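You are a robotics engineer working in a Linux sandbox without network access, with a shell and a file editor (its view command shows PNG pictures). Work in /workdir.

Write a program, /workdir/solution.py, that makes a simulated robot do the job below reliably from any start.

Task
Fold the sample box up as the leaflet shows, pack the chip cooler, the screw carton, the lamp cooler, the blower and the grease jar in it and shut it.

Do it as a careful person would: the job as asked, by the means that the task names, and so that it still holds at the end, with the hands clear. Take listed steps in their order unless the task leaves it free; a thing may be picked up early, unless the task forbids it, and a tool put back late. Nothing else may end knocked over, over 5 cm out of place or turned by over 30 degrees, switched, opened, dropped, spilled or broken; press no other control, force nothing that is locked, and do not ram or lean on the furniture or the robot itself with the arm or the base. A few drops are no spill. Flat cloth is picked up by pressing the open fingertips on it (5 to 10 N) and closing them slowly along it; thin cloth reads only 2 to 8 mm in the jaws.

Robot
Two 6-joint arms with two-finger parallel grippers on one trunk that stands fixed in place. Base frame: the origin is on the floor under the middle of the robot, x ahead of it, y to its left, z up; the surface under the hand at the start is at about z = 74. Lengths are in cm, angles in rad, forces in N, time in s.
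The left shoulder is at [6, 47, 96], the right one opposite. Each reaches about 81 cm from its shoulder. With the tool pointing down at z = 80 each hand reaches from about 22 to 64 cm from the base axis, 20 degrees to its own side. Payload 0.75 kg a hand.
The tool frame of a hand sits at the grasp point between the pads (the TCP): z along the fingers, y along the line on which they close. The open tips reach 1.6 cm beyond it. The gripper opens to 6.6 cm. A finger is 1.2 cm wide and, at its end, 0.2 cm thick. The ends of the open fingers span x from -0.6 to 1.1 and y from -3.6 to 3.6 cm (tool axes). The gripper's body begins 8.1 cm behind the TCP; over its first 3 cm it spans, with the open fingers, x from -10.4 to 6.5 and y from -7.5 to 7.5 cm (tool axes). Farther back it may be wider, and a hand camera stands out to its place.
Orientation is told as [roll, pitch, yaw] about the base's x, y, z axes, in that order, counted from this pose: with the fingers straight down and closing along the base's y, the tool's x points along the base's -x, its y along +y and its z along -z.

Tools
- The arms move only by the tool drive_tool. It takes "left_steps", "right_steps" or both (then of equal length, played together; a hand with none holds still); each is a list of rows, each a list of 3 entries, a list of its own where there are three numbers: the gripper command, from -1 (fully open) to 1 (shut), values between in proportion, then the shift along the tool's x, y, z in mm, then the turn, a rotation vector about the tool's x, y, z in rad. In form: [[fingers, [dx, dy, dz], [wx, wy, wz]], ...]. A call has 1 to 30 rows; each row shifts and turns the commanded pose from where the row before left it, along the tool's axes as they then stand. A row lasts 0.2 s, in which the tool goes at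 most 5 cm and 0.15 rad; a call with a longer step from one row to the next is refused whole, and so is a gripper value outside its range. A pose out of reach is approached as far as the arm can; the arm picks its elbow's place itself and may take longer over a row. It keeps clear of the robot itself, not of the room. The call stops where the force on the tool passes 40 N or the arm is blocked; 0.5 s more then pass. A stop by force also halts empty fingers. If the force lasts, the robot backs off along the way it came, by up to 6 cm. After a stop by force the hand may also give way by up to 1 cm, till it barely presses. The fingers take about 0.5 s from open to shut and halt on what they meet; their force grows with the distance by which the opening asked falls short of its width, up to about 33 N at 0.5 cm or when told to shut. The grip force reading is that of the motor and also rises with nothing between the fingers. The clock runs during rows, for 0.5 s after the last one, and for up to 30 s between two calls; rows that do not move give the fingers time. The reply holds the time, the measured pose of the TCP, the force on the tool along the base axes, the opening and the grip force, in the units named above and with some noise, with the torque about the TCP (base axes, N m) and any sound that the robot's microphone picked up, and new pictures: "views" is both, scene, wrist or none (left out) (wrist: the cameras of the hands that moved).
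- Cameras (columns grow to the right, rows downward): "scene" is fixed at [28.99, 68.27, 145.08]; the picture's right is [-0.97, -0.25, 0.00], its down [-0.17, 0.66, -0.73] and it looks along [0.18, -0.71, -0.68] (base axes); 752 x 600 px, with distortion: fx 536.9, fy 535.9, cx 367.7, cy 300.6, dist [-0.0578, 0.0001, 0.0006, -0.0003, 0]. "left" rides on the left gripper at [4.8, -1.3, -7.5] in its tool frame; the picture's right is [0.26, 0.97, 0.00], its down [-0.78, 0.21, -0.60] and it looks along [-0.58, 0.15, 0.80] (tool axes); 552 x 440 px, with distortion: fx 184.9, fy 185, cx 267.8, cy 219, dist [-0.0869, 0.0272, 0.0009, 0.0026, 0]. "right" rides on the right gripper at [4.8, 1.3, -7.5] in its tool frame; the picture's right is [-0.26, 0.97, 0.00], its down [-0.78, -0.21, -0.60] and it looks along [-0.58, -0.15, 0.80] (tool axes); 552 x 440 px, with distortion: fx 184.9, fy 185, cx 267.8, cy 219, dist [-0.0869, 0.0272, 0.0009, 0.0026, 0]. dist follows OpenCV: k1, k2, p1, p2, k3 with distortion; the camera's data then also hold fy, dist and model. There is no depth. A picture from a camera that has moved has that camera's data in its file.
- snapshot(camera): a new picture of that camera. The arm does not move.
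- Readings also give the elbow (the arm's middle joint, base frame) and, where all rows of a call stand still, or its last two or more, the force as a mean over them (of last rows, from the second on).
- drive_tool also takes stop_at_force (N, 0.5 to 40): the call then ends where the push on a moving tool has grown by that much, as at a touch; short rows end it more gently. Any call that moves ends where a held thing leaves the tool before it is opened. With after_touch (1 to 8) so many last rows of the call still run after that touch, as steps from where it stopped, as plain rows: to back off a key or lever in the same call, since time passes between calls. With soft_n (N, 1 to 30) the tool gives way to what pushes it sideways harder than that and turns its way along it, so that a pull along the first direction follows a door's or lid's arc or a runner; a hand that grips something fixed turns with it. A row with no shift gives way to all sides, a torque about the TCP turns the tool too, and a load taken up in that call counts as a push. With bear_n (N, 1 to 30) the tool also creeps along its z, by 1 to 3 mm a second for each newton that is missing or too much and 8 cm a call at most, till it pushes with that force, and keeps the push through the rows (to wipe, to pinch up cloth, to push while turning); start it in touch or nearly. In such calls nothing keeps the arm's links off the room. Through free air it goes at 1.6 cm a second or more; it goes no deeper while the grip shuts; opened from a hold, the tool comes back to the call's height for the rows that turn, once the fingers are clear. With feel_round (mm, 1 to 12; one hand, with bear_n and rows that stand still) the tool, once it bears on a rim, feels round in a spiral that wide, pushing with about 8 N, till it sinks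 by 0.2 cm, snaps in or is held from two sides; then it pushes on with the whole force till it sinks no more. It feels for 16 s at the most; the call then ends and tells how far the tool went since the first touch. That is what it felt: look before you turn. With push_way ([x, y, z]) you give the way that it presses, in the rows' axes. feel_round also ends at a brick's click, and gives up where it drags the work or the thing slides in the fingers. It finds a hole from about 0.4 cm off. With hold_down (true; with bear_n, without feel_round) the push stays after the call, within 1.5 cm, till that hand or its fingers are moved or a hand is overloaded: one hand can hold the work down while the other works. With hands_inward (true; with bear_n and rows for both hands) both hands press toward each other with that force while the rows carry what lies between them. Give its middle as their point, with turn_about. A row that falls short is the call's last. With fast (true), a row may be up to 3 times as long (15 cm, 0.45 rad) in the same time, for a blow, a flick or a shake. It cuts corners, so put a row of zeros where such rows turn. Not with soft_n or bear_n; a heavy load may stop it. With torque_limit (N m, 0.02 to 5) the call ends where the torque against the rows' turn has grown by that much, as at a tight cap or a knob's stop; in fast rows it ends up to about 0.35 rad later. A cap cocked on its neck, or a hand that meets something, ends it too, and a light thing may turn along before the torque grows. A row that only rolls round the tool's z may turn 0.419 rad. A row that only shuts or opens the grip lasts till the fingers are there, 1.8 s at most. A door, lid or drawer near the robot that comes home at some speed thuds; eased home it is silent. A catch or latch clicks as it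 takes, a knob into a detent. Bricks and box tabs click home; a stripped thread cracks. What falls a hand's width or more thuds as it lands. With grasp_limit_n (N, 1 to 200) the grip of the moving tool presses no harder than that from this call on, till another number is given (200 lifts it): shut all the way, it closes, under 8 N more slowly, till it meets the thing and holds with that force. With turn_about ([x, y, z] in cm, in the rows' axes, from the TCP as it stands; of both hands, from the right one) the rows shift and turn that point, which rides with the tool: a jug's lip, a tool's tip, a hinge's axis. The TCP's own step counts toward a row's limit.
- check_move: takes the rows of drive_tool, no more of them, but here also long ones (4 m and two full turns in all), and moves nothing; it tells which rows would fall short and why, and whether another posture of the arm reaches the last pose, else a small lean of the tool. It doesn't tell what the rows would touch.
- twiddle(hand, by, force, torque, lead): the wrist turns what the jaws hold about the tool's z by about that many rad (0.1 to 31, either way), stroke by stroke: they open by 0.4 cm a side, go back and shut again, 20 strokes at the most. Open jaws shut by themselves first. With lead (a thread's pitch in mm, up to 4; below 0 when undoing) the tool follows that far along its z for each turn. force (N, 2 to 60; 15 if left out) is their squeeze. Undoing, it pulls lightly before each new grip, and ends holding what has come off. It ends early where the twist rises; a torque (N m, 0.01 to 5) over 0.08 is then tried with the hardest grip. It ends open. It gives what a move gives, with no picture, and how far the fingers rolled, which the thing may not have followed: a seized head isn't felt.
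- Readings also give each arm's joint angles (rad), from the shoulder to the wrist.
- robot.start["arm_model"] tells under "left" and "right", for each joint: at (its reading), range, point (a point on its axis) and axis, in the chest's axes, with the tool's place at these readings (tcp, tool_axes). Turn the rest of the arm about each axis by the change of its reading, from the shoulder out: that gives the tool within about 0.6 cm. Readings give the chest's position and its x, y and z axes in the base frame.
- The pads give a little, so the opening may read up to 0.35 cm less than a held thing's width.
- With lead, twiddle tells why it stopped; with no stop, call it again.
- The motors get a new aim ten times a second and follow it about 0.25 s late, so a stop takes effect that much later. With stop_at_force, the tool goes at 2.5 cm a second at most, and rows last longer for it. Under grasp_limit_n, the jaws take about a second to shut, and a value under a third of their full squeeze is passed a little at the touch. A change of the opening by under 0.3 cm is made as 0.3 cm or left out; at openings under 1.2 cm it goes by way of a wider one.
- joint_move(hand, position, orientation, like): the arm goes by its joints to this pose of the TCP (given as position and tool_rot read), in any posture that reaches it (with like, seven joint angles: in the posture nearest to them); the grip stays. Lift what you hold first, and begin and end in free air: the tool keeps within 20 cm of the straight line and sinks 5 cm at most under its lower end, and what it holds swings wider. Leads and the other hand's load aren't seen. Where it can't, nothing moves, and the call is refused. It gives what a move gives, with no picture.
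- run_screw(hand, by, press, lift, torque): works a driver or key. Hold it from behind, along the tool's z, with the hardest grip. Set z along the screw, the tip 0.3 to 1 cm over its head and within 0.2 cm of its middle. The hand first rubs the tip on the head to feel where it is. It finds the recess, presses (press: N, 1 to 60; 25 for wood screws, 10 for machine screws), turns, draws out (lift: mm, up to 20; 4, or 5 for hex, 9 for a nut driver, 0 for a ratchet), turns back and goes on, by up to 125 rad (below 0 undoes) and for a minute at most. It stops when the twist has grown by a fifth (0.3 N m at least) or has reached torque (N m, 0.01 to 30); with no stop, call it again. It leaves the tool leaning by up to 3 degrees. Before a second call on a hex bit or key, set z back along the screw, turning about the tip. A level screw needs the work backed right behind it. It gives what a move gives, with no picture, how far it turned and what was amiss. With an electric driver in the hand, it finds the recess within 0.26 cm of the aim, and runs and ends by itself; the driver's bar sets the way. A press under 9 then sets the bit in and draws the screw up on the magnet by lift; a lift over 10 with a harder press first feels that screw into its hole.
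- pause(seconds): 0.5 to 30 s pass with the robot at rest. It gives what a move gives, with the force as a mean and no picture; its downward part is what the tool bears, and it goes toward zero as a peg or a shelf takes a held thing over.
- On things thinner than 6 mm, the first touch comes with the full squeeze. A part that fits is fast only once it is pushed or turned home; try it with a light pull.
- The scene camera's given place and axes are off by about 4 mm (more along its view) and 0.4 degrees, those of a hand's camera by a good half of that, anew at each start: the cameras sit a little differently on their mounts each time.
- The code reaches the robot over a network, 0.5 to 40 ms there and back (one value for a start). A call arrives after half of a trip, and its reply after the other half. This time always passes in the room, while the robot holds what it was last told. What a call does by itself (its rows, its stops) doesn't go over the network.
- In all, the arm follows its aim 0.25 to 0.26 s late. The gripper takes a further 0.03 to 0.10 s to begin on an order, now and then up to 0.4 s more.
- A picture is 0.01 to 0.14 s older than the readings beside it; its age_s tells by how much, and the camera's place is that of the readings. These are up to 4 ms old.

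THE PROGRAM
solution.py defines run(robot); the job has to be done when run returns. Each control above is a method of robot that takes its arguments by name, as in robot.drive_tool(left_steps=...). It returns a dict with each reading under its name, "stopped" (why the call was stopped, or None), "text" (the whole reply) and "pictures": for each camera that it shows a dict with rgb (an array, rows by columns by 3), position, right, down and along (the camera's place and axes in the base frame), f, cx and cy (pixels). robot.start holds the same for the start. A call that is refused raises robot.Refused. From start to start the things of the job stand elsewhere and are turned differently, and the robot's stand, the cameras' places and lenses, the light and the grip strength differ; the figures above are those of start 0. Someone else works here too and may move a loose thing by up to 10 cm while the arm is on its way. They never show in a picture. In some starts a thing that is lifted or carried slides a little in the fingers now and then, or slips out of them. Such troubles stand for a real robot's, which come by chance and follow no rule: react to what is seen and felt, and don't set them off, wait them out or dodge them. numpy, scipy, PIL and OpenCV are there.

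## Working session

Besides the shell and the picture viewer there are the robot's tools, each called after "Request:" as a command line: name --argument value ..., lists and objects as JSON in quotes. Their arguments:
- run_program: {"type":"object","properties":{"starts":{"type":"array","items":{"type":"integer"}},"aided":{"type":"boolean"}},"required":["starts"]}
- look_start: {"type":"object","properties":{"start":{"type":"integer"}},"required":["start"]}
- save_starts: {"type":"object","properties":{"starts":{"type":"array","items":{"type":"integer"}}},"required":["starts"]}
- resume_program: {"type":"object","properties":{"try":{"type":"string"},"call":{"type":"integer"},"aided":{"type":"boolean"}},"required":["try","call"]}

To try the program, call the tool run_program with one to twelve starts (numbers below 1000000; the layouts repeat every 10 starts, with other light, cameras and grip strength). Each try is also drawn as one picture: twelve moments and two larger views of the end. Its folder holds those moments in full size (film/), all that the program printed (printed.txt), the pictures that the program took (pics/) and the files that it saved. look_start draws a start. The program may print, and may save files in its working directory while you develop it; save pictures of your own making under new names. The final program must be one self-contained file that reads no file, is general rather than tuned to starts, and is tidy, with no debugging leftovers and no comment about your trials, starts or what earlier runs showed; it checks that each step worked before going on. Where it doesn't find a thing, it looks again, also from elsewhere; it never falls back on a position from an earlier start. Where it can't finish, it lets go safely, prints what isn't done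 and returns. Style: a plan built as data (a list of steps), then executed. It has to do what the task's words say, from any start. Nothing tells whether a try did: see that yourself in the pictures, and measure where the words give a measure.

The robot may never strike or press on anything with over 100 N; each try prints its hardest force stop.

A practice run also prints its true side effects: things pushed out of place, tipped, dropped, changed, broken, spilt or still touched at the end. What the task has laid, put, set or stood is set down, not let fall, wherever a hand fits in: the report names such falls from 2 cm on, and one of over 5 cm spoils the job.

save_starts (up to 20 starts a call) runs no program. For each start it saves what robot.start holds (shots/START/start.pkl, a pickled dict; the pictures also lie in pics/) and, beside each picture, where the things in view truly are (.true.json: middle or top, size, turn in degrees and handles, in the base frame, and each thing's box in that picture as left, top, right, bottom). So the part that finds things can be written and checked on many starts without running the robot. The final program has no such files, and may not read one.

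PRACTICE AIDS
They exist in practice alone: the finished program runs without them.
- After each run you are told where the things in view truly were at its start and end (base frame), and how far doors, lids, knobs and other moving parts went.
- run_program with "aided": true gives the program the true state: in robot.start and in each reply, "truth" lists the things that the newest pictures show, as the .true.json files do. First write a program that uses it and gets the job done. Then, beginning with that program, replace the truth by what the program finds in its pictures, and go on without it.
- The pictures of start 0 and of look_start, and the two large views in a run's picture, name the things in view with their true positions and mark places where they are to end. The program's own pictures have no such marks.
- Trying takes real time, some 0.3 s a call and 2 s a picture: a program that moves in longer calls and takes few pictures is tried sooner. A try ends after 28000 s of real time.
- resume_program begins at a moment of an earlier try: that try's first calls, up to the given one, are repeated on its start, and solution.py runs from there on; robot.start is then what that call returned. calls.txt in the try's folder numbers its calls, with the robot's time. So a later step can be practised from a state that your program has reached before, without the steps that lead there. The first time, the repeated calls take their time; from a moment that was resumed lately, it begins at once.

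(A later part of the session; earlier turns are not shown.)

```bash
cd /workdir/dev; cat see.py track.py room.py
```

```text
class View(Cam):
    """A picture with the maps that tell card from table, and the arm's joints when it was taken."""

    def __init__(s, p, arm=None):
        super().__init__(p)
        f = cv2.GaussianBlur(s.rgb.astype(np.float32), (0, 0), 0.7)
        s.white, s.light = f.min(2), f.max(2)
        s.green = np.clip(((f[..., 1] - f[..., 0]) / (f[..., 1] + 10) - 0.12) / 0.12, 0, 1) * np.clip((f[..., 1] - 25) / 15, 0, 1)
        s.card = np.clip((s.white - 70) / 50, 0, 1) * (1 - s.green) - s.green
        s.arm, s.given = arm, s.T.copy()
        if arm:
            s.q, s.gap, s.seat = arm.q.copy(), arm.gap, inv(arm.read) @ s.given

    def sees(s, P):
        Pc = xf(inv(s.T), P)
        uv = s.pix(Pc)
        inside = np.all((uv > 4) & (uv < np.array(s.white.shape[::-1]) - 5), -1)
        return uv, inside & (Pc[..., 2] > 1.5) & (np.hypot(Pc[..., 0], Pc[..., 1]) < 2.2 * Pc[..., 2])

    def normals(s, P, along, out):
        """Pixels of edge points, and the edge's outward normal in the picture."""
        uv = s.proj(P)
        t = s.proj(P + 0.02 * along) - uv
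        n = np.c_[t[:, 1], -t[:, 0]] / (np.linalg.norm(t, axis=1)[:, None] + 1e-9)
        return uv, n * np.sign(np.sum(n * (s.proj(P + 0.02 * out) - uv), 1))[:, None]


def sample(img, uv):
    return map_coordinates(img, [uv[..., 1], uv[..., 0]], order=1, mode='nearest')


def find_steps(img, uv, n, reach, gate=None):
    """Strongest fall of brightness along each normal: its pixel and its height."""
    t = np.arange(-reach - 1, reach + 1.1, 0.5)
    S = uv[:, None] + t[None, :, None] * n[:, None]
    v = sample(img, S)
    fall = v[:, :-4] - v[:, 4:]
    worth = fall if gate is None else fall * sample(gate, S[:, 2:-2] + 2.5 * n[:, None])
    k, i = np.clip(worth.argmax(1), 1, fall.shape[1] - 2), np.arange(len(uv))
    a, b, c = fall[i, k - 1], fall[i, k], fall[i, k + 1]
    off = t[2:-2][k] + 0.5 * np.clip((c - a) / (2 * (2 * b - a - c) + 1e-6), -1, 1)
    return uv + off[:, None] * n, worth[i, k]


CUT = EDGES[EDGES[:, 5] < 0]
FLAT = np.c_[CUT[:, 1:3], np.full(len(CUT), CARD / 2)]
FLAT_OUT = np.c_[CUT[:, 3:5], np.zeros(len(CUT))]
FLAT_ALONG = np.cross([0, 0, 1.0], FLAT_OUT)


def blank_score(view, B, band):
    """How well a flat blank at B has card inside its outline and table outside."""
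    total = 0
    for sign in (1, -1):
        uv, ok = view.sees(xf(B, FLAT - sign * band * FLAT_OUT))
        uv = np.rint(uv[ok]).astype(int)
        total += sign * view.card[uv[:, 1], uv[:, 0]].sum()
    return total


def find_blank(view):
    """The flat blank's place, searched for over the whole table."""
    best = []
    for yaw in range(-60, 61, 5):
        best += [(blank_score(view, box_pose(x, y, yaw), 1.5), x, y, yaw) for x in range(30, 62, 2) for y in range(-20, 26, 2)]
    p = np.array(max(best)[1:], float)
    steps = np.array(list(np.ndindex(5, 5, 5))) - 2.0
    for size in (0.6, 0.25):
        p = max(p + steps * size * [1, 1, 2.5], key=lambda c: blank_score(view, box_pose(*c), 1.5 * size))
    return p


def sight_blank(view, B, turn):
    """The camera's pose against the flat blank and the weight of that measurement, or None."""
    start, pivot = view.T.copy(), pose(np.eye(3), -view.seat[:3, :3].T @ view.seat[:3, 3] if view.arm else [0, 0, 0])
    steps = np.array(list(np.ndindex(7, 7, 7))) / 3 - 1
    for size in (turn, turn / 3):
        T = view.T
        trials = [T @ pivot @ pose(rotv(w * size), [0, 0, 0]) @ inv(pivot) for w in steps]
        view.T = max(trials, key=lambda C: blank_score(view, T @ inv(C) @ B, 0.3 + 8 * size))
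    P, along, out = xf(B, FLAT), FLAT_ALONG @ B[:3, :3].T, FLAT_OUT @ B[:3, :3].T
    for reach in (12, 8, 5, 3, 2):
        uv, n = view.normals(P, along, out)
        hit, height = find_steps(view.white, uv, n, reach, view.green)
        ok, T = (height > 30) & view.sees(P)[1], view.T
        if ok.sum() < 45:
            return None

        def residuals(x):
            miss = np.sum((view.pix(xf(inv(T @ nudge(x)), P[ok])) - hit[ok]) * n[ok], 1)
            return np.r_[miss, unnudge(inv(start) @ T @ nudge(x)) * [10, 10, 10, 0.5, 0.5, 0.5]]
        fit = least_squares(residuals, np.zeros(6), loss='cauchy', f_scale=max(0.5, reach / 5))
        view.T = T @ nudge(fit.x)
    if np.median(np.abs(fit.fun)) > 0.4:
        return None
    spread = np.linalg.inv(fit.jac.T @ fit.jac) + np.diag([0.001] * 3 + [0.03] * 3) ** 2
    return inv(B) @ view.T, np.linalg.cholesky(np.linalg.inv(spread)).T


def finger_outline(gap):
    """Points on the fingertips' outline as a hand's camera sees it, and the way it runs (tool frame)."""
    P, along = [], []
    for side in (1, -1):
        a, b = np.array([-0.154, side * gap / 2, 1.6]), np.array([0.906, side * gap / 2, 1.6])
        for p, q in [(a + [-0.3, 0, -1.6], a), (a, b), (b, b + [0.2, side * 1.1, -1.6])]:
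            P += [p + (q - p) * t for t in np.linspace(0.2, 0.8, 5)]
            along += [side * (q - p)] * 5
    return np.array(P), np.array(along)


def sight_fingers(views):
    """Where the open fingertips' outline lies in a hand's pictures: points, pixels and normals."""
    view, P, along = views[0], *finger_outline(OPEN)
    light = np.percentile([v.light for v in views], 75, axis=0)
    shift = np.zeros(3)
    for reach in (8, 5, 3, 2):
        def pixels(x, Q=P):
            return view.pix(xf(inv(view.seat), Q) - x)
        uv = pixels(shift)
        t = pixels(shift, P + 0.01 * along) - uv
        n = np.c_[-t[:, 1], t[:, 0]] / np.linalg.norm(t, axis=1)[:, None]
        hit, height = find_steps(light, uv, n, reach)
        ok = height > 20
        shift = least_squares(lambda x: np.r_[np.sum((pixels(x) - hit) * n, 1)[ok], x], shift, loss='soft_l1', f_scale=0.5).x
    return P[ok], hit[ok], n[ok]


def calibrate(arms, sights, fingers, place):
    """Fits the blank's place and each arm's joint offsets, shift and camera mount to all sightings."""
    prior = np.array([0.015, 0.015, 0.015, 0.05, 0.05, 0.08, 0.4, 0.4, 0.15, 0.005, 0.005, 0.005, 0.25, 0.25, 0.35])

    def apply(x):
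        for a, p in zip(arms, x[3:].reshape(-1, 15) * prior):
            a.offsets, a.shift, a.mount = p[:6], p[6:9], nudge(p[9:])
        return box_pose(*(place + x[:3]))

    def residuals(x):
        B, out = apply(x), [x[3:]]
        for view, C, weight in sights:
            if view.arm:
                out.append(weight @ unnudge(inv(B @ C) @ view.arm.true(view.q) @ view.seat @ view.arm.mount))
            else:
                out.append(unnudge(inv(view.given) @ B @ C) / [0.007, 0.007, 0.007, 0.4, 0.4, 0.7])
        for view, (P, hit, n) in fingers:
            out.append(np.sum((view.pix(xf(inv(view.seat @ view.arm.mount), P)) - hit) * n, 1) / 0.8)
        return np.concatenate(out)
    x = least_squares(residuals, np.zeros(3 + 15 * len(arms)), diff_step=None, x_scale=1.0).x
    x = least_squares(residuals, x, loss='soft_l1', f_scale=2.0).x
    apply(x)
    return place + x[:3]
def sides_of(P):
    return [(P[k % len(P)], P[(k + 1) % len(P)]) for k in range(6)]


FACES = np.array([[[[*a, z], [*b, z]] for a, b in sides_of(P)] for P in OUTLINES for z in (-CARD / 2, CARD / 2)])
OWNER = np.repeat(np.arange(len(NAMES)), 2)


def cut_edges():
    """The blank's cut edges, which are brown: panel, both ends and the outward normal."""
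    out = []
    for i, P in enumerate(OUTLINES):
        for a, b in sides_of(P)[:len(P)]:
            n = unit([b[1] - a[1], a[0] - b[0]])
            if not any(within(Q, ((a + b) / 2 + 0.03 * n)[None])[0] for Q in OUTLINES):
                out.append([i, *a, 0, *b, 0, *n, 0])
    out = np.array(out)
    return out[:, 0].astype(int), out[:, 1:].reshape(-1, 3, 3)


CUT_OWNER, CUT_LINES = cut_edges()


def units(V):
    return V / (np.linalg.norm(V, axis=-1, keepdims=True) + 1e-12)


def cover(F, eye, rays):
    """How deep (rad) each ray lies within the box's silhouette; below zero it misses the box."""
    M = F[OWNER]
    V = np.einsum('fij,fekj->kefi', M[:, :3, :3], FACES) + M[:, :3, 3] - eye
    N = units(np.cross(V[0], V[1])) * np.sign(np.sum(M[:, :3, 2] * V[0, 0], 1))[:, None]
    return (N.astype(np.float32).reshape(-1, 3) @ rays.T).reshape(6, len(M), -1).min(0).max(0)


def off_cut(F, eye, rays):
    """How far (rad) each ray passes from the nearest cut edge that faces the camera."""
    M = F[CUT_OWNER]
    A, B, out = np.einsum('fij,fkj->kfi', M[:, :3, :3], CUT_LINES)
    A, B = A + M[:, :3, 3] - eye, B + M[:, :3, 3] - eye
    facing = np.sum(out * units(A + B), 1) < 0.1
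    A, B = units(A[facing]), units(B[facing])
    N = units(np.cross(A, B))
    beyond = np.minimum(0, np.minimum(np.cross(N, A) @ rays.T, np.cross(B, N) @ rays.T))
    return np.hypot(N @ rays.T, beyond).min(0, initial=1.0)


class Sight:
    """What a picture tells of the box: rays to card and table, to their boundary and to brown edges."""

    def __init__(s, view):
        s.view, s.eye, s.pixel = view, view.T[:3, 3], 1 / view.K[0, 0]
        f = cv2.GaussianBlur(view.rgb.astype(np.float32), (0, 0), 1.0)
        rows, cols = np.mgrid[4:f.shape[0] - 4:7, 4:f.shape[1] - 4:7].reshape(2, -1)
        label, (rays, near) = view.card[rows, cols], s.cast(np.c_[cols, rows])
        keep = near & (np.abs(label) > 0.5)
        s.grid, s.label = rays[keep], label[keep]
        tint = f[..., 1] - f[..., 0]
        uv, n = s.ridges(np.hypot(*np.gradient(tint)), tint, 4.0)
        inside = uv - 4 * n
        good = (sample(view.green, uv + 3 * n) > 0.8) & (sample(view.card, inside) > 0.3) & (sample(view.light, uv - 2 * n) > 70)
        uv, n = [v[good][::1 + good.sum() // 600] for v in (uv, n)]
        (s.edge, near), beyond = s.cast(uv), s.cast(uv + 2 * n)[0]
        s.edge, s.beyond = s.edge[near], beyond[near]
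        s.band = np.linalg.norm(s.edge - s.beyond, axis=1)
        warm = (f[..., 0] - f[..., 2]) / (f[..., 0] + 20)
        thin = cv2.morphologyEx(np.maximum(warm, -0.03), cv2.MORPH_TOPHAT, np.ones((13, 13), np.uint8))
        crest = (thin > 0.08) & (view.light > 50) & (view.white < 220) & (thin >= 0.9 * cv2.dilate(thin, np.ones((3, 3), np.uint8)))
        uv = np.argwhere(crest)[:, ::-1]
        s.brown = s.cast(uv[::1 + len(uv) // 400])[0]

    def cast(s, uv):
        """Unit rays through pixels, and whether they meet the table where the work goes on."""
        d = units(s.view.rays(uv)) if len(uv) else np.zeros((0, 3))
        P = s.eye + d * ((TABLE - s.eye[2]) / np.minimum(d[:, 2], -1e-3))[:, None]
        return d.astype(np.float32), (P[:, 0] > 15) & (P[:, 0] < np.where(np.abs(P[:, 1]) < 24, 65, 72)) & (np.abs(P[:, 1]) < 61)

    @staticmethod
    def ridges(slope, tint, least):
        """Pixels where the tint changes fastest, and the way in which it grows."""
        at = np.argwhere(slope > least)
        uv = at[:, ::-1].astype(float)
        n = units(np.stack(np.gradient(tint)[::-1], -1)[at[:, 0], at[:, 1]])
        a, b, c = [sample(slope, uv + k * n) for k in (-1, 0, 1)]
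        top = (b >= a) & (b > c)
        return (uv + n * ((c - a) / (2 * (2 * b - a - c) + 1e-6))[:, None])[top], n[top]

    def score(s, F, blur):
        near = np.exp(-(off_cut(F, s.eye, s.brown) / blur) ** 2).sum()
        return s.label[cover(F, s.eye, s.grid) > 0].sum() + 0.15 * near

    def misses(s, F):
        return np.r_[cover(F, s.eye, s.beyond) + s.band, off_cut(F, s.eye, s.brown)] / s.pixel


class Box:
    """The box's place (x, y, yaw) and its crease angles, as last seen or expected."""

    def __init__(s, place):
        s.state = np.r_[place, np.zeros(len(NAMES))]
        s.doubt = np.zeros(len(s.state))

    def __getitem__(s, name):
        return s.state[3 + IX[name]]

    def expect(s, name, angle, doubt):
        s.state[3 + IX[name]], s.doubt[3 + IX[name]] = angle, doubt

    @property
    def pose(s):
        return box_pose(*s.state[:3])

    def frames(s, state=None, **angles):
        state = (s.state if state is None else state).copy()
        for name, angle in angles.items():
            state[3 + IX[name]] = angle
        return panel_frames(box_pose(*state[:3]), state[3:])

    def fit(s, sights, slid=1.5):
        """Fits the state to the sights; returns how many boundary points agree with it, and their share."""
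        s.doubt[:3] = slid, slid, 3 * slid
        free, start = np.flatnonzero(s.doubt > 0), s.state.copy()
        doubt = s.doubt[free]

        def state(x):
            full = start.copy()
            full[free] += x * doubt
            return full

        def worth(x, blur):
            F = s.frames(state(x))
            return sum(v.score(F, blur) for v in sights) - 1.5 * x @ x
        x = np.zeros(len(free))
        for size, blur in ((0.7, 0.06), (0.5, 0.05), (0.25, 0.03), (0.1, 0.02)):
            for k in np.flatnonzero(np.r_[[True] * 3, doubt[3:] > 4]):
                x = max((x + size * j * np.eye(len(x))[k] for j in range(-3, 4)), key=lambda c: worth(c, blur))
        for scale in (4.0, 1.5, 0.8):
            def residuals(c):
                F = s.frames(state(c))
                m = np.concatenate([v.misses(F) for v in sights]) / scale
                return np.r_[0.5 * m / np.sqrt(1 + m * m / 4), c]
            x = least_squares(residuals, x, jac=lambda c: slopes(residuals, c, 0.004), max_nfev=8).x
        J = slopes(residuals, x, 0.02)
        s.state, s.spread = state(x), np.zeros(len(start))
        s.spread[free] = np.sqrt(np.diag(np.linalg.inv(J.T @ J))) * doubt
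        s.doubt[free] = np.clip(3 * s.spread[free], 2, doubt)
        F = s.frames()
        m = np.abs(np.concatenate([v.misses(F)[:len(v.edge)] for v in sights]))
        return np.sum(m < 2), np.sum(m < 2) / max(1, np.sum(m < 20))


def slopes(f, x, step):
    y = f(x)
    return np.array([(f(x + step * e) - y) / step for e in np.eye(len(x))]).T
STAND_X, STAND_Z, TABLE_EDGE, LEAFLET_X = 18.3, 83.3, 28.3, 66.0


def hand_boxes(side):
    """The hand behind its fingers as boxes in the tool frame: rail, camera, drive housing, wrist."""
    return np.array([[[-2.5, -7.5, -9.5], [2.0, 7.5, -7.0]],
                     [[2.0, -1.4 * side - 1, -9.0], [6.4, -1.4 * side + 1, -6.8]],
                     [[-11.5, -2.3, -12.5], [-2.0, 2.3, -8.5]],
                     [[-3.0, -3.2, -22.0], [3.0, 3.2, -9.5]]])


def hand_points(side):
    return np.array([lo + (hi - lo) * np.array(k) / 2 for lo, hi in hand_boxes(side) for k in np.ndindex(3, 3, 3)])


def body_gap(T, side, P):
    """How far points stay from the hand's body."""
    Q = xf(inv(T), P)[:, None]
    lo, hi = hand_boxes(side).transpose(1, 0, 2)
    return np.linalg.norm(np.maximum(np.maximum(lo - Q, Q - hi), 0), axis=2).min()


def finger_gap(T, gap, P):
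    """About how far points stay from the fingers; below zero they are inside one."""
    x, y, z = xf(inv(T), P).T
    back = 1.6 - z
    return np.max([-back, back - 9, gap / 2 - np.abs(y), 0.94 * (np.abs(y) - gap / 2 - np.minimum(0.2 + 0.36 * back, 2.4)),
                   0.96 * (np.abs(x - 0.38) - np.minimum(0.53 + 0.3 * back, 2.5))], 0).min()


def panel_points(pitch=1.0):
    out = [np.c_[EDGES[:, :3]]]
    for i, P in enumerate(OUTLINES):
        G = np.stack(np.meshgrid(*[np.arange(a + pitch / 2, b, pitch) for a, b in zip(P.min(0), P.max(0))]), -1).reshape(-1, 2)
        G = G[within(P, G)]
        out.append(np.c_[np.full(len(G), i), G])
    return np.vstack(out)


SKIN = panel_points()


def skin(F, without=()):
    """Points all over the box for panel frames F, leaving out the named panels."""
    S = SKIN[~np.isin(SKIN[:, 0], [IX[n] for n in without])]
    M = F[S[:, 0].astype(int)]
    return M[:, :3, 0] * S[:, 1:2] + M[:, :3, 1] * S[:, 2:3] + M[:, :3, 3]


def short_of(value, wanted, unit=1.0):
    return max(0.0, (wanted - value) / unit) ** 2


def strain(arm, T, things=None):
    """How awkward a pose is for an arm: about 1 for each limit that it comes near."""
    q, over = arm.joints(T, None)
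    P = xf(T, hand_points(arm.side))
    cost = short_of(-over, 9, 3) + short_of(q[4], 0.4, 0.15) + short_of(1.9, q[4], 0.15) + short_of(1.1, q[1], 0.07)
    cost += short_of(2.7, abs(q[5]), 0.2) + short_of(1.6, abs(q[3]), 0.6) + short_of(room_gap(P), 2.5, 1)
    if things is not None:
        cost += short_of(body_gap(T, arm.side, things), 2, 1)
    return cost


def room_gap(P):
    """How far points stay from the table, the robot's stand and the leaflet."""
    x, y, z = P.T
    leaflet = np.maximum(np.abs(y) - 23, 0.9 * (LEAFLET_X + 0.4 * (z - TABLE) - x))
    return np.min([z - TABLE, np.maximum(x - STAND_X, z - STAND_Z), leaflet])


def arm_line(arm, q):
    """Points along the forearm and the hand."""
    E, W, T, _ = arm.chain.links(q + arm.offsets)
    return np.vstack([np.linspace(E, W, 8), np.linspace(W, xf(T, [0, 0, -9]), 4)[1:]])


def clearance(arm, q, gap, things, other):
    """The least distance of an arm from the room, the given points and the other arm."""
    T, line = arm.true(q), arm_line(arm, q)
    P = xf(T, np.vstack([hand_points(arm.side), [[0.38, y * gap / 2, 1.6] for y in (-1, 1)]]))
    Q = np.vstack([xf(other.aim, hand_points(other.side)), other.aim[:3, 3]])
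    far = arm_line(other, other.q_aim)
    return min(room_gap(P), body_gap(T, arm.side, things), finger_gap(T, gap, things), cdist(line[:8], things).min() - 4,
               body_gap(T, arm.side, Q) - 2, body_gap(T, arm.side, far) - 5, cdist(line, far).min() - 10)


def crease(F, name, at):
    """Frame on a crease: x runs out along the flat flap, z is the normal of the panel it hangs on."""
    parent, p, d, _ = PANELS[name]
    return F[IX[parent]] @ pose(rz(math.atan2(d[1], d[0])), (p[0], at, 0) if d[0] else (at, p[1], 0))


def astride(H, u, w, lean, gap, flip, finger=-1):
    """Tool pose with the jaws across a crease, leaning inward, the inner (-1) or outer (1) fingertip at (u, w)."""
    R = ry(-rad(lean)) @ frame([0, 0, -1], [flip, 0, 0])
    w += 0.2 * max(0.0, -finger * math.sin(rad(lean)))
    return H @ tip_pose(R, [u, 0, w], TIP + [0, finger * flip * gap / 2, 0])
```

```bash
cd /workdir/dev; cat job.py fold.py
```

```text
class Failed(Exception):
    pass


class Bench:
    """The robot at its table: getting about, calibrating and keeping track of the box."""

    def __init__(s, robot):
        s.rig = Rig(robot)
        s.left, s.right = s.rig.left, s.rig.right
        s.box, s.scene, s.loose = None, None, np.array([[0, 0, 0.0]])

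    def other(s, arm):
        return s.right if arm is s.left else s.left

    def things(s, without=()):
        return np.vstack([skin(s.box.frames(), without), s.loose]) if s.box else s.loose

    def go(s, arm, goal, width=None, margin=1.5, **options):
        """Takes a hand to a pose through free air, by way of higher poses where the direct way isn't clear."""
        if arm.unsure:
            s.rig.settle(arm)
        things, start, best = s.things(), arm.aim, (-np.inf, None)
        gaps = {arm.width, arm.width if width is None else width}
        inward = unit(arm.chain.S - start[:3, 3]) * [1, 1, 0]
        for h, back in ((0, 0), (5, 0), (10, 0), (16, 0), (10, 10), (20, 12)):
            via = [pose(T[:3, :3], raised(T, h)[:3, 3] + back * inward) for T in (start, goal)] if h else []
            q = [arm.q_aim] + [arm.joints(T, None)[0] for T in via + [goal]]
            path = []
            for a, b in zip(q, q[1:]):
                n = 1 + int(span(arm.true(a), arm.true(b), 4.0) + 2 * np.abs(b - a).max())
                path += list(np.linspace(a, b, n + 1)[1:])
            room = [min(clearance(arm, c, g, things, s.other(arm)) for g in gaps) for c in path]
            worth = min(room) - min(margin, room[-1] - 0.1, clearance(arm, q[0], arm.width, things, s.other(arm)) - 0.1)
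            if worth > best[0]:
                best = worth, path
            if worth >= 0:
                break
        if best[0] < -0.5:
            note('tight way', round(best[0], 1))
        return s.rig.move({arm: [arm.true(c) for c in best[1]]}, **{'speed': 4.0, 'free': True, 'width': width, **options})

    def park(s, arm, **options):
        return s.go(arm, tip_pose(frame(lean(0, 0), [0, 1, 0]), [33, 44 * arm.side, 96]), **options)

    def view(s, camera):
        """A picture from a hand's camera or the scene's, placed as calibrated."""
        arm = s.rig.arms.get(camera)
        view = View(s.rig.robot.snapshot(camera=camera)['pictures'][camera], arm)
        if arm:
            view.T = arm.now @ view.seat @ arm.mount
        elif s.scene is not None:
            view.T = s.scene
        return view

    def survey_poses(s, arm, count):
        """Easy poses over the blank that differ as much as may be in their joint angles."""
        rng, options = np.random.default_rng(1), []
        for p in rng.uniform([-12, 5 * arm.side - 13, 6, -180, 0, -180], [12, 5 * arm.side + 13 + 8 * (arm.side > 0), 12, 180, 40, 180], (700, 6)):
            T = tip_pose(frame(lean(p[3], p[4]), lean(p[5], 90)), xf(s.box.pose, p[:3]))
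            ahead = units(xf(inv(T), xf(s.box.pose, FLAT)) - [4.8, 0, -7.5])
            if strain(arm, T) < 0.4 and np.sum((ahead[:, 2] > 0.6) & (ahead[:, 0] > -0.55)) > 80:
                options.append((T, arm.joints(T, None)[0] * [3, 3, 3, 1.5, 2, 1]))
        chosen = [options[0]]
        while len(chosen) < count:
            chosen.append(max(options, key=lambda o: min(np.linalg.norm(o[1] - c[1]) for c in chosen)))
        return [T for T, q in sorted(chosen, key=lambda o: o[1][5])]

    def survey(s):
        """Finds the flat blank and, by looking at it from many poses, how the arms differ from their readings."""
        for arm in (s.left, s.right):
            s.park(arm, width=OPEN)
        for attempt in range(4):
            s.scene, s.box = None, None
            scene = s.view('scene')
            s.box = Box(find_blank(scene))
            first = sight_blank(scene, s.box.pose, 0.005)
            if not first:
                continue
            sights, fingers = [(scene, *first)], []
            for arm in (s.right, s.left):
                views = []
                for T in s.survey_poses(arm, 8):
                    s.go(arm, T, margin=3, rest=1)
                    views.append(s.view(arm.hand))
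                    seen = sight_blank(views[-1], s.box.pose, 0.1)
                    sights += [(views[-1], *seen)] if seen else []
                fingers.append((views[0], sight_fingers(views)))
                s.park(arm)
            last = sight_blank(s.view('scene'), s.box.pose, 0.005)
            still = last and np.abs(xf(last[0] @ inv(first[0]), FLAT) - FLAT)[:, :2].max() < 0.4
            note('survey', [sum(v.arm is a for v, *_ in sights) for a in (s.left, s.right)], still)
            if still and all(sum(v.arm is a for v, *_ in sights) >= 5 for a in (s.left, s.right)):
                s.box = Box(calibrate([s.left, s.right], sights, fingers, s.box.state[:3]))
                s.scene = s.box.pose @ first[0]
                return
        raise Failed('the flat box was not found')

    def look(s, *arms, slid=1.0):
        """Updates the box's place and angles from the scene's camera and those of the given hands."""
        sights = [Sight(s.view(c)) for c in ['scene'] + [a.hand for a in arms]]
        before, tries = (s.box.state.copy(), s.box.doubt.copy()), []
        for doubt, shift in [(slid, (0, 0))] + [(3.0, (x, y)) for x in (0, -6, 6) for y in (0, -6, 6)]:
            s.box.state, s.box.doubt = before[0].copy(), before[1].copy()
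            s.box.state[:2] += shift
            count, share = s.box.fit(sights, doubt)
            tries.append((count, share, s.box.state, s.box.doubt))
            if share > 0.75 and count > 120:
                break
        count, share, s.box.state, s.box.doubt = max(tries, key=lambda t: t[0])
        seen(s, sights, count, share, len(tries))
        return share
# flap: (its width, the stretch of its crease where the free edge runs straight)
FLAPS = {'near': (WALL, -6.5, 6.5), 'far': (WALL, -6.5, 6.5), 'near_wing': (4.32, 20.0, 26.5), 'far_wing': (4.32, 20.0, 26.5),
         'tuck': (4.3, -6.5, 6.5), 'near_back': (5.87, -12.5, -12.5), 'far_back': (5.87, 12.5, 12.5)}
EAR_WIDTH = 4.93
FLIPS = (1, -1)
UPRIGHT, LEAN, PRESS = -2.5, 39.5, 23
FLOOR = CARD / 2


def gap_for(width, angle, u, lean):
    """The opening at which jaws astride a crease hold its flap at this angle."""
    a, p = rad(angle), rad(lean)
    along, normal, closing = np.array([[math.cos(a), math.sin(a)], [math.sin(a), -math.cos(a)], [math.cos(p), math.sin(p)]])
    tip = np.array([u, FLOOR + 0.2 * max(0.0, closing[1])])
    if angle < 90 + lean:
        return (width * along + CARD / 2 * normal - tip) @ closing
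    return (CARD / 2 - tip @ normal) / (closing @ normal)


def bend_for(rest):
    """How far a crease has to be bent so that it springs back to this angle."""
    return 15 + rest / 0.6


def rest_after(bend):
    return 0.6 * (bend - 15)


class Folder(Bench):
    """Folds the flaps that one hand can manage, and moves the box to where that hand works well."""

    def stance(s, arm, name, spots, stations):
        """At which spot along a crease, and which way round, the jaws best go through these (u, lean, gap) stations."""
        F, things = s.box.frames(), s.things([name] + [n for n in NAMES if PANELS[n][0] == name])

        def cost(at, flip):
            H = crease(F, name, at)
            return sum(strain(arm, astride(H, u, 0.1, lean, gap, flip), things) for u, lean, gap in stations) + \
                0.01 * (at - np.mean(spots)) ** 2 + 0.03 * abs(arm.joints(astride(H, 0, 0, 0, OPEN, flip), None)[0][5] - arm.q[5])
        at, flip = min(((at, flip) for at in spots for flip in FLIPS), key=lambda c: cost(*c))
        note('stance', name, round(at, 1), flip, round(cost(at, flip), 1))
        return at, flip

    def purchase(s, name, stroke):
        """What to take a side by, as (flap, width, spots): lying flat on the table, its own edge gives a finger too little hold."""
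        ear, (width, lo, hi) = name + '_back', FLAPS[name]
        if s.box[name] > 5:
            return name, width, np.linspace(lo, hi, 7)
        jut, at = min((xf(crease(s.box.frames(), name, at), [width, 0, 0])[0], at) for at in (lo, hi))
        if jut < TABLE_EDGE + 0.5 and stroke % 4 == 0:
            return name, width, [at]
        return (name, EAR_WIDTH, [10.4]) if s.box[ear] > 7 else (ear, FLAPS[ear][0], FLAPS[ear][1:2])

    def fold_side(s, name, rest, place=None):
        """Bends a side up, stroke by stroke, until it stays at the wanted angle."""
        arm, extra = s.left, 0
        for stroke in range(16):
            if s.box[name] > rest - 2:
                return
            if place and (np.abs(s.box.state[:3] - place) > [3, 3, 7]).any():
                s.carry(place)
            flap, width, spots = s.purchase(name, stroke)
            at, flip = s.stance(arm, flap, spots, [(-1.5, UPRIGHT, OPEN), (-1.5, LEAN, 5)])
            s.go(arm, astride(crease(s.box.frames(), flap, at), -3, 9, 0, OPEN, flip), width=OPEN, rest=1)
            s.look(arm)
            angle, H, bend = max(0.0, s.box[flap]), crease(s.box.frames(), flap, at), bend_for(rest) + extra if flap == name else 28
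            if angle < 40:
                reached = s.lift_stroke(arm, H, flip, width, angle, bend + 4)
            else:
                reached = s.over_stroke(arm, H, flip, width, angle, bend)
            s.let_go(arm, H, flip)
            s.box.expect(flap, max(angle, rest_after(reached)), 12)
            s.look(arm)
            extra += (rest - s.box[name]) / 0.6 * (reached >= bend_for(rest))
        raise Failed(f'the {name} side does not stay up')

    def pin(s, arm, H, flip, u, snug=0.0):
        """Sets the open jaws down astride a flap and presses the card on the table inside its crease."""
        s.rig.move({arm: astride(H, u + snug, 1.0, UPRIGHT, OPEN, flip)}, free=True)
        s.rig.move({arm: [astride(H, x, FLOOR + 0.05, UPRIGHT, OPEN, flip) for x in (u + snug, u)]}, speed=0.4)
        arm.finger = -flip
        return not s.rig.move({arm: [astride(H, u, 0.1, UPRIGHT, OPEN, flip)] * 2}, push={arm: [0, 0, -PRESS]})['stopped']

    def lift_stroke(s, arm, H, flip, width, angle, bend):
        """The outer finger takes a low flap's edge up by friction as the hand leans; returns the bend reached."""
        u, reached = gap_for(width, angle, 0, 0) - 0.2 - OPEN, angle
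        if not s.pin(arm, H, flip, u, snug=0.6):
            return reached
        s.rig.move({arm: astride(H, u, 0.1, UPRIGHT, OPEN - 0.1, flip)}, width=0, grasp_limit_n=8 if angle < 4 else 7)
        u = gap_for(width, angle, 0, 0) - arm.gap
        leans = np.linspace(UPRIGHT, LEAN, 43)
        hold = width * np.sin(rad(angle - UPRIGHT)) + u * np.sin(rad(UPRIGHT))
        angles = leans + np.degrees(np.arcsin(np.clip((hold - u * np.sin(np.radians(leans))) / width, -1, 1)))
        stations = [(a, p, gap_for(width, a, u, p)) for a, p in zip(angles, leans) if a < bend + 1]
        for part in np.array_split(np.array(stations), 2):
            r = s.rig.move({arm: [astride(H, u, 0.1, p, g, flip) for a, p, g in part[::-5][::-1]]}, speed=1.2)
            tell(s, arm, H, flip, f'lift {np.round(part[-1],1)}')
            if r['stopped'] or arm.gap < part[-1, 2] - 1:
                return (reached + part[-1, 0]) / 2
            reached = part[-1, 0]
        return reached

    def over_stroke(s, arm, H, flip, width, angle, bend):
        """The closing jaws take a raised flap on over the pinning fingertip; returns the bend reached."""
        u = max(gap_for(width, angle, 0, 0) + 0.4 - OPEN, -0.95 * width, np.interp(bend, [150, 172], [-3.2, -4.4]))
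        bend = min(bend, np.interp(-u, [2.0, 3.8], [135, 172]))
        if not s.pin(arm, H, flip, u):
            return angle
        angles = np.linspace(angle, bend, 2 + int((bend - angle) / 7))[1:]
        leans = np.interp(angles, [angle, max(angle + 10, 75), 150], [UPRIGHT, 5, LEAN])
        gaps = [min(OPEN, gap_for(width, a, u, p)) for a, p in zip(angles, leans)]
        r = s.rig.move({arm: [astride(H, u, 0.1, p, g, flip) for p, g in zip(leans, gaps)]}, width=gaps, speed=1.6,
                       push={arm: [0, 0, -16]}, grasp_limit_n=200, rest=1)
        tell(s, arm, H, flip, f'over {bend:.0f} u{u:.1f} want gap {gaps[-1]:.2f}')
        return (angle + bend) / 2 if r['stopped'] else bend

    def let_go(s, arm, H, flip):
        """Opens the jaws and rights the hand about the pinning fingertip, then lifts it off."""
        T = inv(H) @ arm.now
        u, lean = xf(T, [TIP[0], -flip * arm.gap / 2, TIP[2]])[0], math.degrees(math.atan2(T[0, 2], -T[2, 2]))
        s.rig.move({arm: astride(H, u, 0.1, lean, arm.gap, flip)}, push={arm: [0, 0, -10]})
        arm.width, gaps, leans = arm.gap, np.linspace(arm.gap, OPEN, 4)[1:], np.linspace(lean, 0, 4)[1:]
        s.rig.move({arm: [astride(H, u, 0.1, p, g, flip) for p, g in zip(leans, gaps)]}, width=gaps, grasp_limit_n=200)
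        s.rig.move({arm: arm.aim}, push={arm: [0, 0, 0]})
        arm.finger = 0
        s.rig.move({arm: [astride(H, u, w, 0, OPEN, flip) for w in (2, 8)]}, speed=2.5, rest=1)

    def wall_grip(s, name, at, flip, angle=None, depth=1.8):
        """Tool pose with the jaws on either face of a side that stands at an angle."""
        lean = np.clip(s.box[name] - 90, -25, 5) if angle is None else angle - 90
        R = ry(-rad(lean)) @ frame([0, 0, -1], [flip, 0, 0])
        return crease(s.box.frames(), name, at) @ tip_pose(R, -depth * R[:, 2])

    def take_side(s, options, cost):
        """Pinches a standing side with the left hand, in the one of the (side, spot, flip) options that costs least."""
        arm, best = s.left, min(options, key=cost)
        note('take', best, round(cost(best), 1))
        s.go(arm, backed(s.wall_grip(*best), 7), width=OPEN, rest=1)
        s.look(arm)
        T = s.wall_grip(*best)
        s.rig.move({arm: T}, speed=1.5)
        s.rig.move({arm: [T] * 6}, width=np.linspace(5.5, 0, 6), grasp_limit_n=200, rest=1)
        s.box.expect(best[0], max(s.box[best[0]], rest_after(65)), 8)
        return best, T

    def leave_side(s, T):
        s.rig.move({s.left: T}, width=5, rest=1)
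        s.rig.move({s.left: backed(T, 7)}, width=OPEN, rest=1)

    def handles(s):
        return [(n, at, flip) for n in ('near', 'far') if s.box[n] > 24 for at in (-5, -2.5, 0, 2.5, 5) for flip in FLIPS]

    def carry(s, place):
        """Takes the box by a standing side and draws it over the table to a place."""
        arm = s.left

        def cost(option):
            T = s.wall_grip(*option)
            return strain(arm, T) + strain(arm, box_pose(*place) @ inv(s.box.pose) @ T) + 0.02 * option[1] ** 2
        for attempt in range(3 if s.handles() else 0):
            if (np.abs(s.box.state[:3] - place) < [1.5, 1.5, 4]).all():
                return True
            _, T = s.take_side(s.handles(), cost)
            goal = box_pose(*place) @ inv(s.box.pose) @ T
            s.rig.move({arm: [raised(T, 0.5), raised(goal, 0.5), goal]}, speed=2.0, rest=1)
            s.leave_side(goal)
            s.box.state[:3] = place
            s.look(arm, slid=2.0)
        return (np.abs(s.box.state[:3] - place) < [3, 3, 6]).all()

    def move_box(s, place):
        if not s.carry(place):
            raise Failed('the box could not be moved to where the hands reach it')
```

```bash
cd /workdir/dev; cat walls.py plan.py dbg.py mk.py n mont.py; ls ../runs/050_start1 ../runs/050_start1/pics
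```

```text
class Builder(Folder):
    """The folds for which one hand holds the box down while the other works."""

    def slants(s, arm, at, tilts):
        """Ways of pointing a hand at a place, from about the side of its shoulder."""
        azimuth = math.degrees(math.atan2(*(at - arm.chain.S)[1::-1]))
        return [frame(lean(azimuth + turn, tilt), lean(azimuth + turn + roll, 90))
                for tilt in tilts for turn in (-50, -25, 0, 25, 50) for roll in (0, 45, 90, 135, 180, 225, 270, 315)]

    def hold(s, arm, y, work):
        """Presses the box's floor on the table with shut fingertips, clear of the other hand's poses."""
        other, things = s.other(arm), s.things(['base'])
        swept = np.vstack([np.vstack([xf(T, hand_points(other.side)), arm_line(other, other.joints(T, None)[0])]) for T in work])

        def cost(T):
            return strain(arm, T, things) + short_of(body_gap(T, arm.side, swept), 6, 1.5) + short_of(finger_gap(T, 0, things), 1.5, 0.7) + \
                short_of(cdist(arm_line(arm, arm.joints(T, None)[0]), swept).min(), 10, 2) + 3 * (1 + T[2, 2])
        spots = xf(s.box.pose, [[x, y, FLOOR] for x in (-2, 1)])
        T = min((tip_pose(R, p) for p in spots for R in s.slants(arm, p, (10, 22, 34))), key=cost)
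        note('hold', arm.hand, round(cost(T), 1), 'tilt', round(math.degrees(math.acos(-T[2, 2]))))
        T = inv(s.box.pose) @ T
        s.go(arm, raised(s.box.pose @ T, 8), width=0, rest=1)
        s.look(arm)
        T = s.box.pose @ T
        T = raised(T, 0.5 * abs(T[2, 0]) + 0.2 * abs(T[2, 1]))
        s.rig.move({arm: raised(T, 1.0)}, free=True)
        s.rig.move({arm: T}, speed=0.4)
        s.rig.move({arm: [T] * 3}, push={arm: [0, 0, -20]})
        where(s, arm, 'held')

    def unhold(s, arm):
        s.rig.move({arm: [arm.aim] * 2}, push={arm: [0, 0, 0]})
        s.rig.move({arm: raised(arm.aim, 8)})

    def ear_sweep(s, name, R, first, last):
        """Tool poses that take a fingertip round with an ear's outer face."""
        spot = np.sign(np.mean(OUTLINES[IX[name]], 0)) * [HX + 3.2, 12.7]
        return [tip_pose(R, xf(s.box.frames(**{name: a})[IX[name]], [*spot, -0.8])) for a in np.linspace(first, last, 2 + int(abs(last - first) / 20))]

    def fold_ears(s, end, rest):
        """Turns in the two ears at one end of the box."""
        arm, names, ways = s.right if end == 'front' else s.left, ['far_' + end, 'near_' + end], {}
        inward = s.box.pose[:3, 1] * (1 if end == 'front' else -1)
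        for name in names:
            things, spots = s.things([name]), [T[:3, 3] for T in s.ear_sweep(name, np.eye(3), -15, 130)[::2]]

            def cost(R):
                poses = [tip_pose(R, p + TIP) for p in spots]
                return sum(strain(arm, T, things) + short_of(finger_gap(T, 0, things), 1.0, 0.5) for T in poses) + \
                    strain(arm, backed(poses[0], 7)) + 6 * abs(R[:, 2] @ s.box.pose[:3, 0]) + 2 * short_of(R[:, 2] @ inward, 0.55, 0.3)
            ways[name] = min(s.slants(arm, spots[1], (25, 35, 45)), key=cost)
            note('ear', name, round(cost(ways[name]), 1), np.round(s.box.pose[:3, :3].T @ ways[name], 1).T.tolist())
        s.hold(s.other(arm), 5.0 if end == 'front' else -5.0, [T for n in names for T in s.ear_sweep(n, ways[n], -15, 130)[::2]])
        for name in names:
            bend = bend_for(rest) - 5
            for attempt in range(4):
                path = s.ear_sweep(name, ways[name], s.box[name] - 18, bend)
                s.go(arm, backed(path[0], 6), width=0)
                s.rig.move({arm: path}, speed=1.2)
                where(s, arm, name)
                back = s.ear_sweep(name, ways[name], bend, rest - 20)
                s.rig.move({arm: back + [raised(back[-1], 7)]}, speed=2.5, rest=1)
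                s.box.expect(name, rest, 20)
                s.box.expect(PANELS[name][0], s.box[PANELS[name][0]], 4)
                s.look(arm, slid=0.5)
                if s.box[name] > rest - 10:
                    break
                bend = min(bend + 12, 155)
            else:
                raise Failed(f'the {name} ear does not stay in')
        s.unhold(s.other(arm))

    def front_path(s, at, flip, stations, finger):
        H = crease(s.box.frames(), 'front', at)
        return [astride(H, *station, flip, finger) for station in stations]

    def front_stance(s, spots, stations, finger):
        things = s.things(['front', 'rim', 'inner'])

        def cost(option):
            return sum(strain(s.right, T, things) for T in s.front_path(*option, stations, finger)) + 0.02 * option[0] ** 2
        best = min([(at, flip) for at in spots for flip in FLIPS], key=cost)
        note('front', best, round(cost(best), 1))
        return best

    def raise_front(s):
        """Tips the box so that a fingertip gets under the front flap, then stands the front wall up."""
        arm = s.right
        arc = [(8.3 * math.cos(rad(a)), 8.3 * math.sin(rad(a)) + 0.45, -38, 0) for a in range(0, 101, 20)]
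        stance = s.front_stance((-5, -3), arc[::2], -1)
        s.go(arm, s.front_path(*stance, [(13, 6, -38, 0)], -1)[0], width=0)
        _, T = s.take_side([h for h in s.handles() if h[0] == 'near' and h[1] >= 0], lambda h: strain(s.left, s.wall_grip(*h)) + 0.1 * h[1])
        s.rig.move({arm: s.front_path(*stance, [(12.5, 0.6, -38, 0)], -1)}, speed=1.5)
        s.rig.move({s.left: raised(T, 4)}, speed=1.0, rest=1)
        where(s, s.left, 'tipped')
        s.rig.move({arm: s.front_path(*stance, arc[:1], -1)}, speed=1.0, rest=1, views='scene')
        where(s, arm, 'under')
        s.rig.move({s.left: T}, speed=1.0, rest=1)
        s.leave_side(T)
        for name in ('front', 'rim', 'inner'):
            s.box.expect(name, 8, 10)
        s.hold(s.left, 2.0, s.front_path(*stance, arc[::2], -1))
        s.rig.move({arm: s.front_path(*stance, arc, -1)}, speed=1.2, rest=1, views='scene')
        where(s, arm, 'upright')
        s.rig.move({arm: s.front_path(*stance, [(5, 8, -38, 0), (10, 8, -38, 0), (13, 12, -30, 0)], -1)}, speed=2.0, rest=1)
        s.unhold(s.left)
        for name, angle in (('front', 45), ('rim', 5), ('inner', 5)):
            s.box.expect(name, angle, 12)
        s.look(arm, s.left)

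    def roll_front(s):
        """Pushes the front wall upright and rolls the inner wall over the ears until its tabs click home."""
        arm = s.right
        over = [(8.4 * math.cos(rad(a)), 8.4 * math.sin(rad(a)), -38, 0) for a in np.linspace(s.box['front'] - 20, 95, 5)]
        over += [(-2.0, 8.3, -38, 2.2), (-3.2, 7.3, -36, 3.8), (-3.9, 6.0, -27, 4.6)]
        down = [(0.15, 3.6, -18, 4.6), (0.15, 3.0, -10, 4.3), (0.15, 2.3, -6, 3.5), (0.15, 1.8, -4, 2.3), (0.15, 1.4, -2, 1.2)]
        stance = s.front_stance((-4, -2, 0), [over[0], over[4], over[-1], (-1, 1.4, -2, 1.2)], -1)
        s.hold(s.left, 2.5, s.front_path(*stance, over[::2], -1) + s.front_path(*stance, down[::2], 1))
        s.go(arm, backed(s.front_path(*stance, over[:1], -1)[0], 5), width=0, rest=1)
        s.look(arm, slid=0.5)
        s.rig.move({arm: s.front_path(*stance, over[:5], -1)}, speed=1.2)
        where(s, arm, 'upright')
        for k, (T, g) in enumerate(zip(s.front_path(*stance, over[5:], -1) + s.front_path(*stance, down, 1), over[5:] + down)):
            s.rig.move({arm: T}, width=[g[3]], speed=1.0, views='scene' if k in (2, 5) else None, grasp_limit_n=200)
            where(s, arm, 'roll')
        s.rig.move({arm: T}, width=0, rest=2)
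        where(s, arm, 'shut')
        s.rig.move({arm: T}, width=4, rest=2)
        s.rig.move({arm: backed(T, 8)}, rest=1)
        for name in ('front', 'rim', 'inner'):
            s.box.expect(name, 90, 3)
        s.unhold(s.left)
        s.look(arm, s.left, slid=0.5)
class Job(Builder):
    pass


SIDES, ENDS, FRONT = (42, 20, 3), (40, 12, -10), (40, 5, -12)
PLAN = [
    ('survey',),
    ('fold_side', 'near', 28),
    ('fold_side', 'near', 82, SIDES),
    ('fold_side', 'far', 82, SIDES),
    ('move_box', ENDS),
    ('fold_ears', 'front', 75),
    ('fold_ears', 'back', 75),
    ('raise_front',),
    ('move_box', FRONT),
    ('roll_front',),
]
import pickle,base64,zlib
TN={'near':'left side','far':'right side','near_front':'left front ear','far_front':'right front ear','near_back':'left back ear','far_back':'right back ear','front':'front wall','rim':'wall top','inner':'inner wall','back':'back wall','lid':'lid','near_wing':'left lid wing','far_wing':'right lid wing','tuck':'lid flap'}
TQ=np.zeros(15); TB=[0,0,0]; SHOTS=[]; BENCH=[]
def tq(r):
    for t in r.get('truth',[]):
        if t['name']=='sample box': TB[:]=[*t['centre'][:2],t['yaw']]
        for k,v in TN.items():
            if t['name']=='sample box '+v: TQ[IX[k]]=t['now']
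    return TQ
SH=dict(zip(NAMES,'B n f nF fF nB fB F R I K L nW fW T'.split()))
def angles(q): return ' '.join(f"{SH[n]}{v:.0f}" for n,v in zip(NAMES,q) if abs(v)>1)
LINES=[]
def note(*a):
    line=f"{BENCH[0].rig.last['time_s']:.0f} "+' '.join(map(str,a)); LINES.append(line)

def seen(s,sights,count,share,tries):
    q=tq(s.rig.robot.lasttruth); b=s.box.state
    note(f"look#{len(SHOTS)} {count} {share:.2f}{'' if tries==1 else ' x%d'%tries} {np.round(b[:3],1)} {angles(b[3:])} | d{np.round(b[:3]-TB,1)} {angles(q)}")
    SHOTS.append(dict(state=b.copy(),doubt=s.box.doubt.copy(),truth=(list(TB),q.copy()),views=[dict(png=cv2.imencode('.png',v.view.rgb)[1],T=v.view.T,K=v.view.K,d=v.view.d) for v in sights]))
def tell(s,a,H,flip,tag):
    T=inv(H)@a.now; i,o=[xf(T,[.38,k*flip*a.gap/2,1.6])[::2] for k in(-1,1)]; r=s.rig.last
    note(f"{tag} {np.round(i,1)} {np.round(o,1)} gap{a.gap} g{r[a.hand+'_grip_force']} F{np.round(a.force)}",angles(tq(r)),np.round(TB,1),'STOP' if r['stopped'] else '')
def torques(s,a,tag):
    r=s.rig.last; J=a.chain.jacobian(a.q); tau=J[:3].T@a.force/100+J[3:].T@np.array(r[a.hand+'_torque']); qc=a.chain.ik(a.cmd,a.q)[0]
    note(tag,'tau',np.round(tau,2),'K*dq',np.round((a.q-qc)*a.STIFF,2),'g',np.round(a.weight(a.q)[1:5],1),'way',a.way,'lever',np.round(J[2,1:3]),'err',np.round((a.q-a.q_aim)*1e3))
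def where(s,a,tag):
    r=s.rig.last; B=inv(s.box.pose)
    note(f"{tag} {a.hand[0]} tip{np.round(xf(B@a.now,TIP),1)} err{np.round(xf(B@a.now,TIP)-xf(B@a.aim,TIP),1)} gap{a.gap} g{r[a.hand+'_grip_force']} F{np.round(a.force)}",angles(tq(r)),np.round(TB,1),'STOP' if r['stopped'] else '',s.rig.sounds or ''); s.rig.sounds=[]
class Spy:
    def __init__(s,robot): s.robot=robot; s.start=robot.start; s.Refused=robot.Refused; s.lasttruth={}
    def __getattr__(s,k):
        f=getattr(s.robot,k)
        def call(**kw):
            r=f(**kw)
            if 'truth' in r: s.lasttruth=r; tq(r)
            if r.get('stopped'): note('STOP',r['stopped'][:90])
            return r
        return call
def dump(o):
    if isinstance(o,(Arm,Rig,Bench,Box,Chain)): return {'@':type(o).__name__,**{k:dump(v) for k,v in o.__dict__.items() if k not in('robot','last','left','right','arms')}}
    return o
def checkpoint(s,k):
    pickle.dump(dict(step=k,time=s.rig.last['time_s'],bench=dump(s),arms={h:dump(a) for h,a in s.rig.arms.items()},TQ=TQ,TB=TB),open(f'ck{k}.pkl','wb'))
def load(d):
    if isinstance(d,dict) and '@' in d:
        o=object.__new__(Job if d['@']=='Job' else globals()[d['@']]); o.__dict__.update({k:load(v) for k,v in d.items() if k!='@'}); return o
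    return d
def restore(robot,blob):
    c=pickle.loads(zlib.decompress(base64.b64decode(blob))); s=load(c['bench']); g=s.rig
    g.robot,g.last,g.arms=robot,robot.start,{h:load(a) for h,a in c['arms'].items()}
    s.left,s.right=g.left,g.right=g.arms['left'],g.arms['right']; TQ[:]=c['TQ']; TB[:]=c['TB']
    for a in g.arms.values(): a.update(robot.start); a.finger=0; a.unsure=bool(np.abs(a.push).sum()==0 and (a.width>6 or a.now[2,3]>84))
    return s,c['step']
def run(robot):
    np.set_printoptions(suppress=True,linewidth=200)
    robot=Spy(robot)
    s,k0=restore(robot,BLOB) if BLOB else (Job(robot),0)
    BENCH[:]=[s]; SHOTS.clear(); LINES.clear()
    try:
        for k,(name,*args) in list(enumerate(PLAN))[k0:UNTIL]:
            note('==',k,name,*args); getattr(s,name)(*args); checkpoint(s,k+1)
    except Failed as e: print('FAILED',e)
    finally:
        pickle.dump(SHOTS,open('shots.pkl','wb')); open('notes.txt','w').write('\n'.join(LINES)+'\n')
        if VERBOSE: print('\n'.join(LINES[-3:]))
#!/usr/bin/env python3
"""mk.py [until] [run step] [-v]: builds the dev solution, optionally resuming from a checkpoint"""
import sys,pickle,base64,zlib,glob,os
os.chdir(os.path.dirname(os.path.abspath(__file__)))
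a=[x for x in sys.argv[1:] if x!='-v']; blob=None
if len(a)>1:
    d=glob.glob(f'../runs/{a[1]}*')[0]; raw=open(f'{d}/ck{a[2]}.pkl','rb').read(); t=pickle.loads(raw)['time']; blob=base64.b64encode(zlib.compress(raw)).decode()
    c=[l.split() for l in open(d+'/calls.txt') if l[0].isdigit()]
    print('resume',os.path.basename(d),[' '.join(l) for l in c if abs(float(l[1])-t)<.06],t)
parts=[f for f in open('parts.txt').read().split()]
src='\n\n'.join(open(p+'.py').read() for p in parts+['dbg'])
open('../solution.py','w').write(src+f"\nUNTIL={a[0] if a else 99}\nVERBOSE={'-v' in sys.argv}\nBLOB={blob!r}\n")
compile(open('../solution.py').read(),'s','exec')
#!/bin/bash
# prints notes of the latest (or given) run
d=$(ls -d /workdir/runs/${1:-}* | tail -1); echo $d; cut -c1-${W:-190} $d/notes.txt | sed 's/np.float64//g; s/  */ /g; s/\[ /[/g; s/ \]/]/g; s/stopped in row/row/; s/: the force on the tool passed its limit at 40 N.*//'
import sys,glob
from PIL import Image,ImageDraw
def mont(files,out,cols=3,w=552):
    ims=[Image.open(f).convert('RGB') for f in files]
    h=int(w*0.8)
    rows=(len(ims)+cols-1)//cols
    m=Image.new('RGB',(w*cols,h*rows))
    for j,(im,f) in enumerate(zip(ims,files)):
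        im=im.resize((w,h),Image.LANCZOS); ImageDraw.Draw(im).text((4,4),f.split('/')[-1],fill=(255,255,0))
        m.paste(im,((j%cols)*w,(j//cols)*h))
    m.save(out)
if __name__=='__main__':
    mont(sys.argv[4:],sys.argv[1],int(sys.argv[2]),int(sys.argv[3]))
../runs/050_start1:
calls.txt
ck10.pkl
ck8.pkl
ck9.pkl
film
film.png
notes.txt
pics
printed.txt
shots.pkl
solution.py

../runs/050_start1/pics:
626_scene.json
626_scene.png
627_left.json
627_left.png
632_scene.json
632_scene.png
637_scene.json
637_scene.png
638_left.json
638_left.png
642_scene.json
642_scene.png
646_scene.json
646_scene.png
647_right.json
647_right.png
648_left.json
648_left.png
650_scene.json
650_scene.png
651_left.json
651_left.png
657_scene.json
657_scene.png
658_left.json
658_left.png
660_scene.json
660_scene.png
661_left.json
661_left.png
667_scene.json
667_scene.png
668_left.json
668_left.png
670_scene.json
670_scene.png
671_left.json
671_left.png
677_scene.json
677_scene.png
678_left.json
678_left.png
682_scene.json
682_scene.png
683_left.json
683_left.png
689_scene.json
689_scene.png
690_right.json
690_right.png
694_scene.json
694_scene.png
697_scene.json
697_scene.png
705_scene.json
705_scene.png
706_right.json
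706_right.png
707_left.json
707_left.png
```

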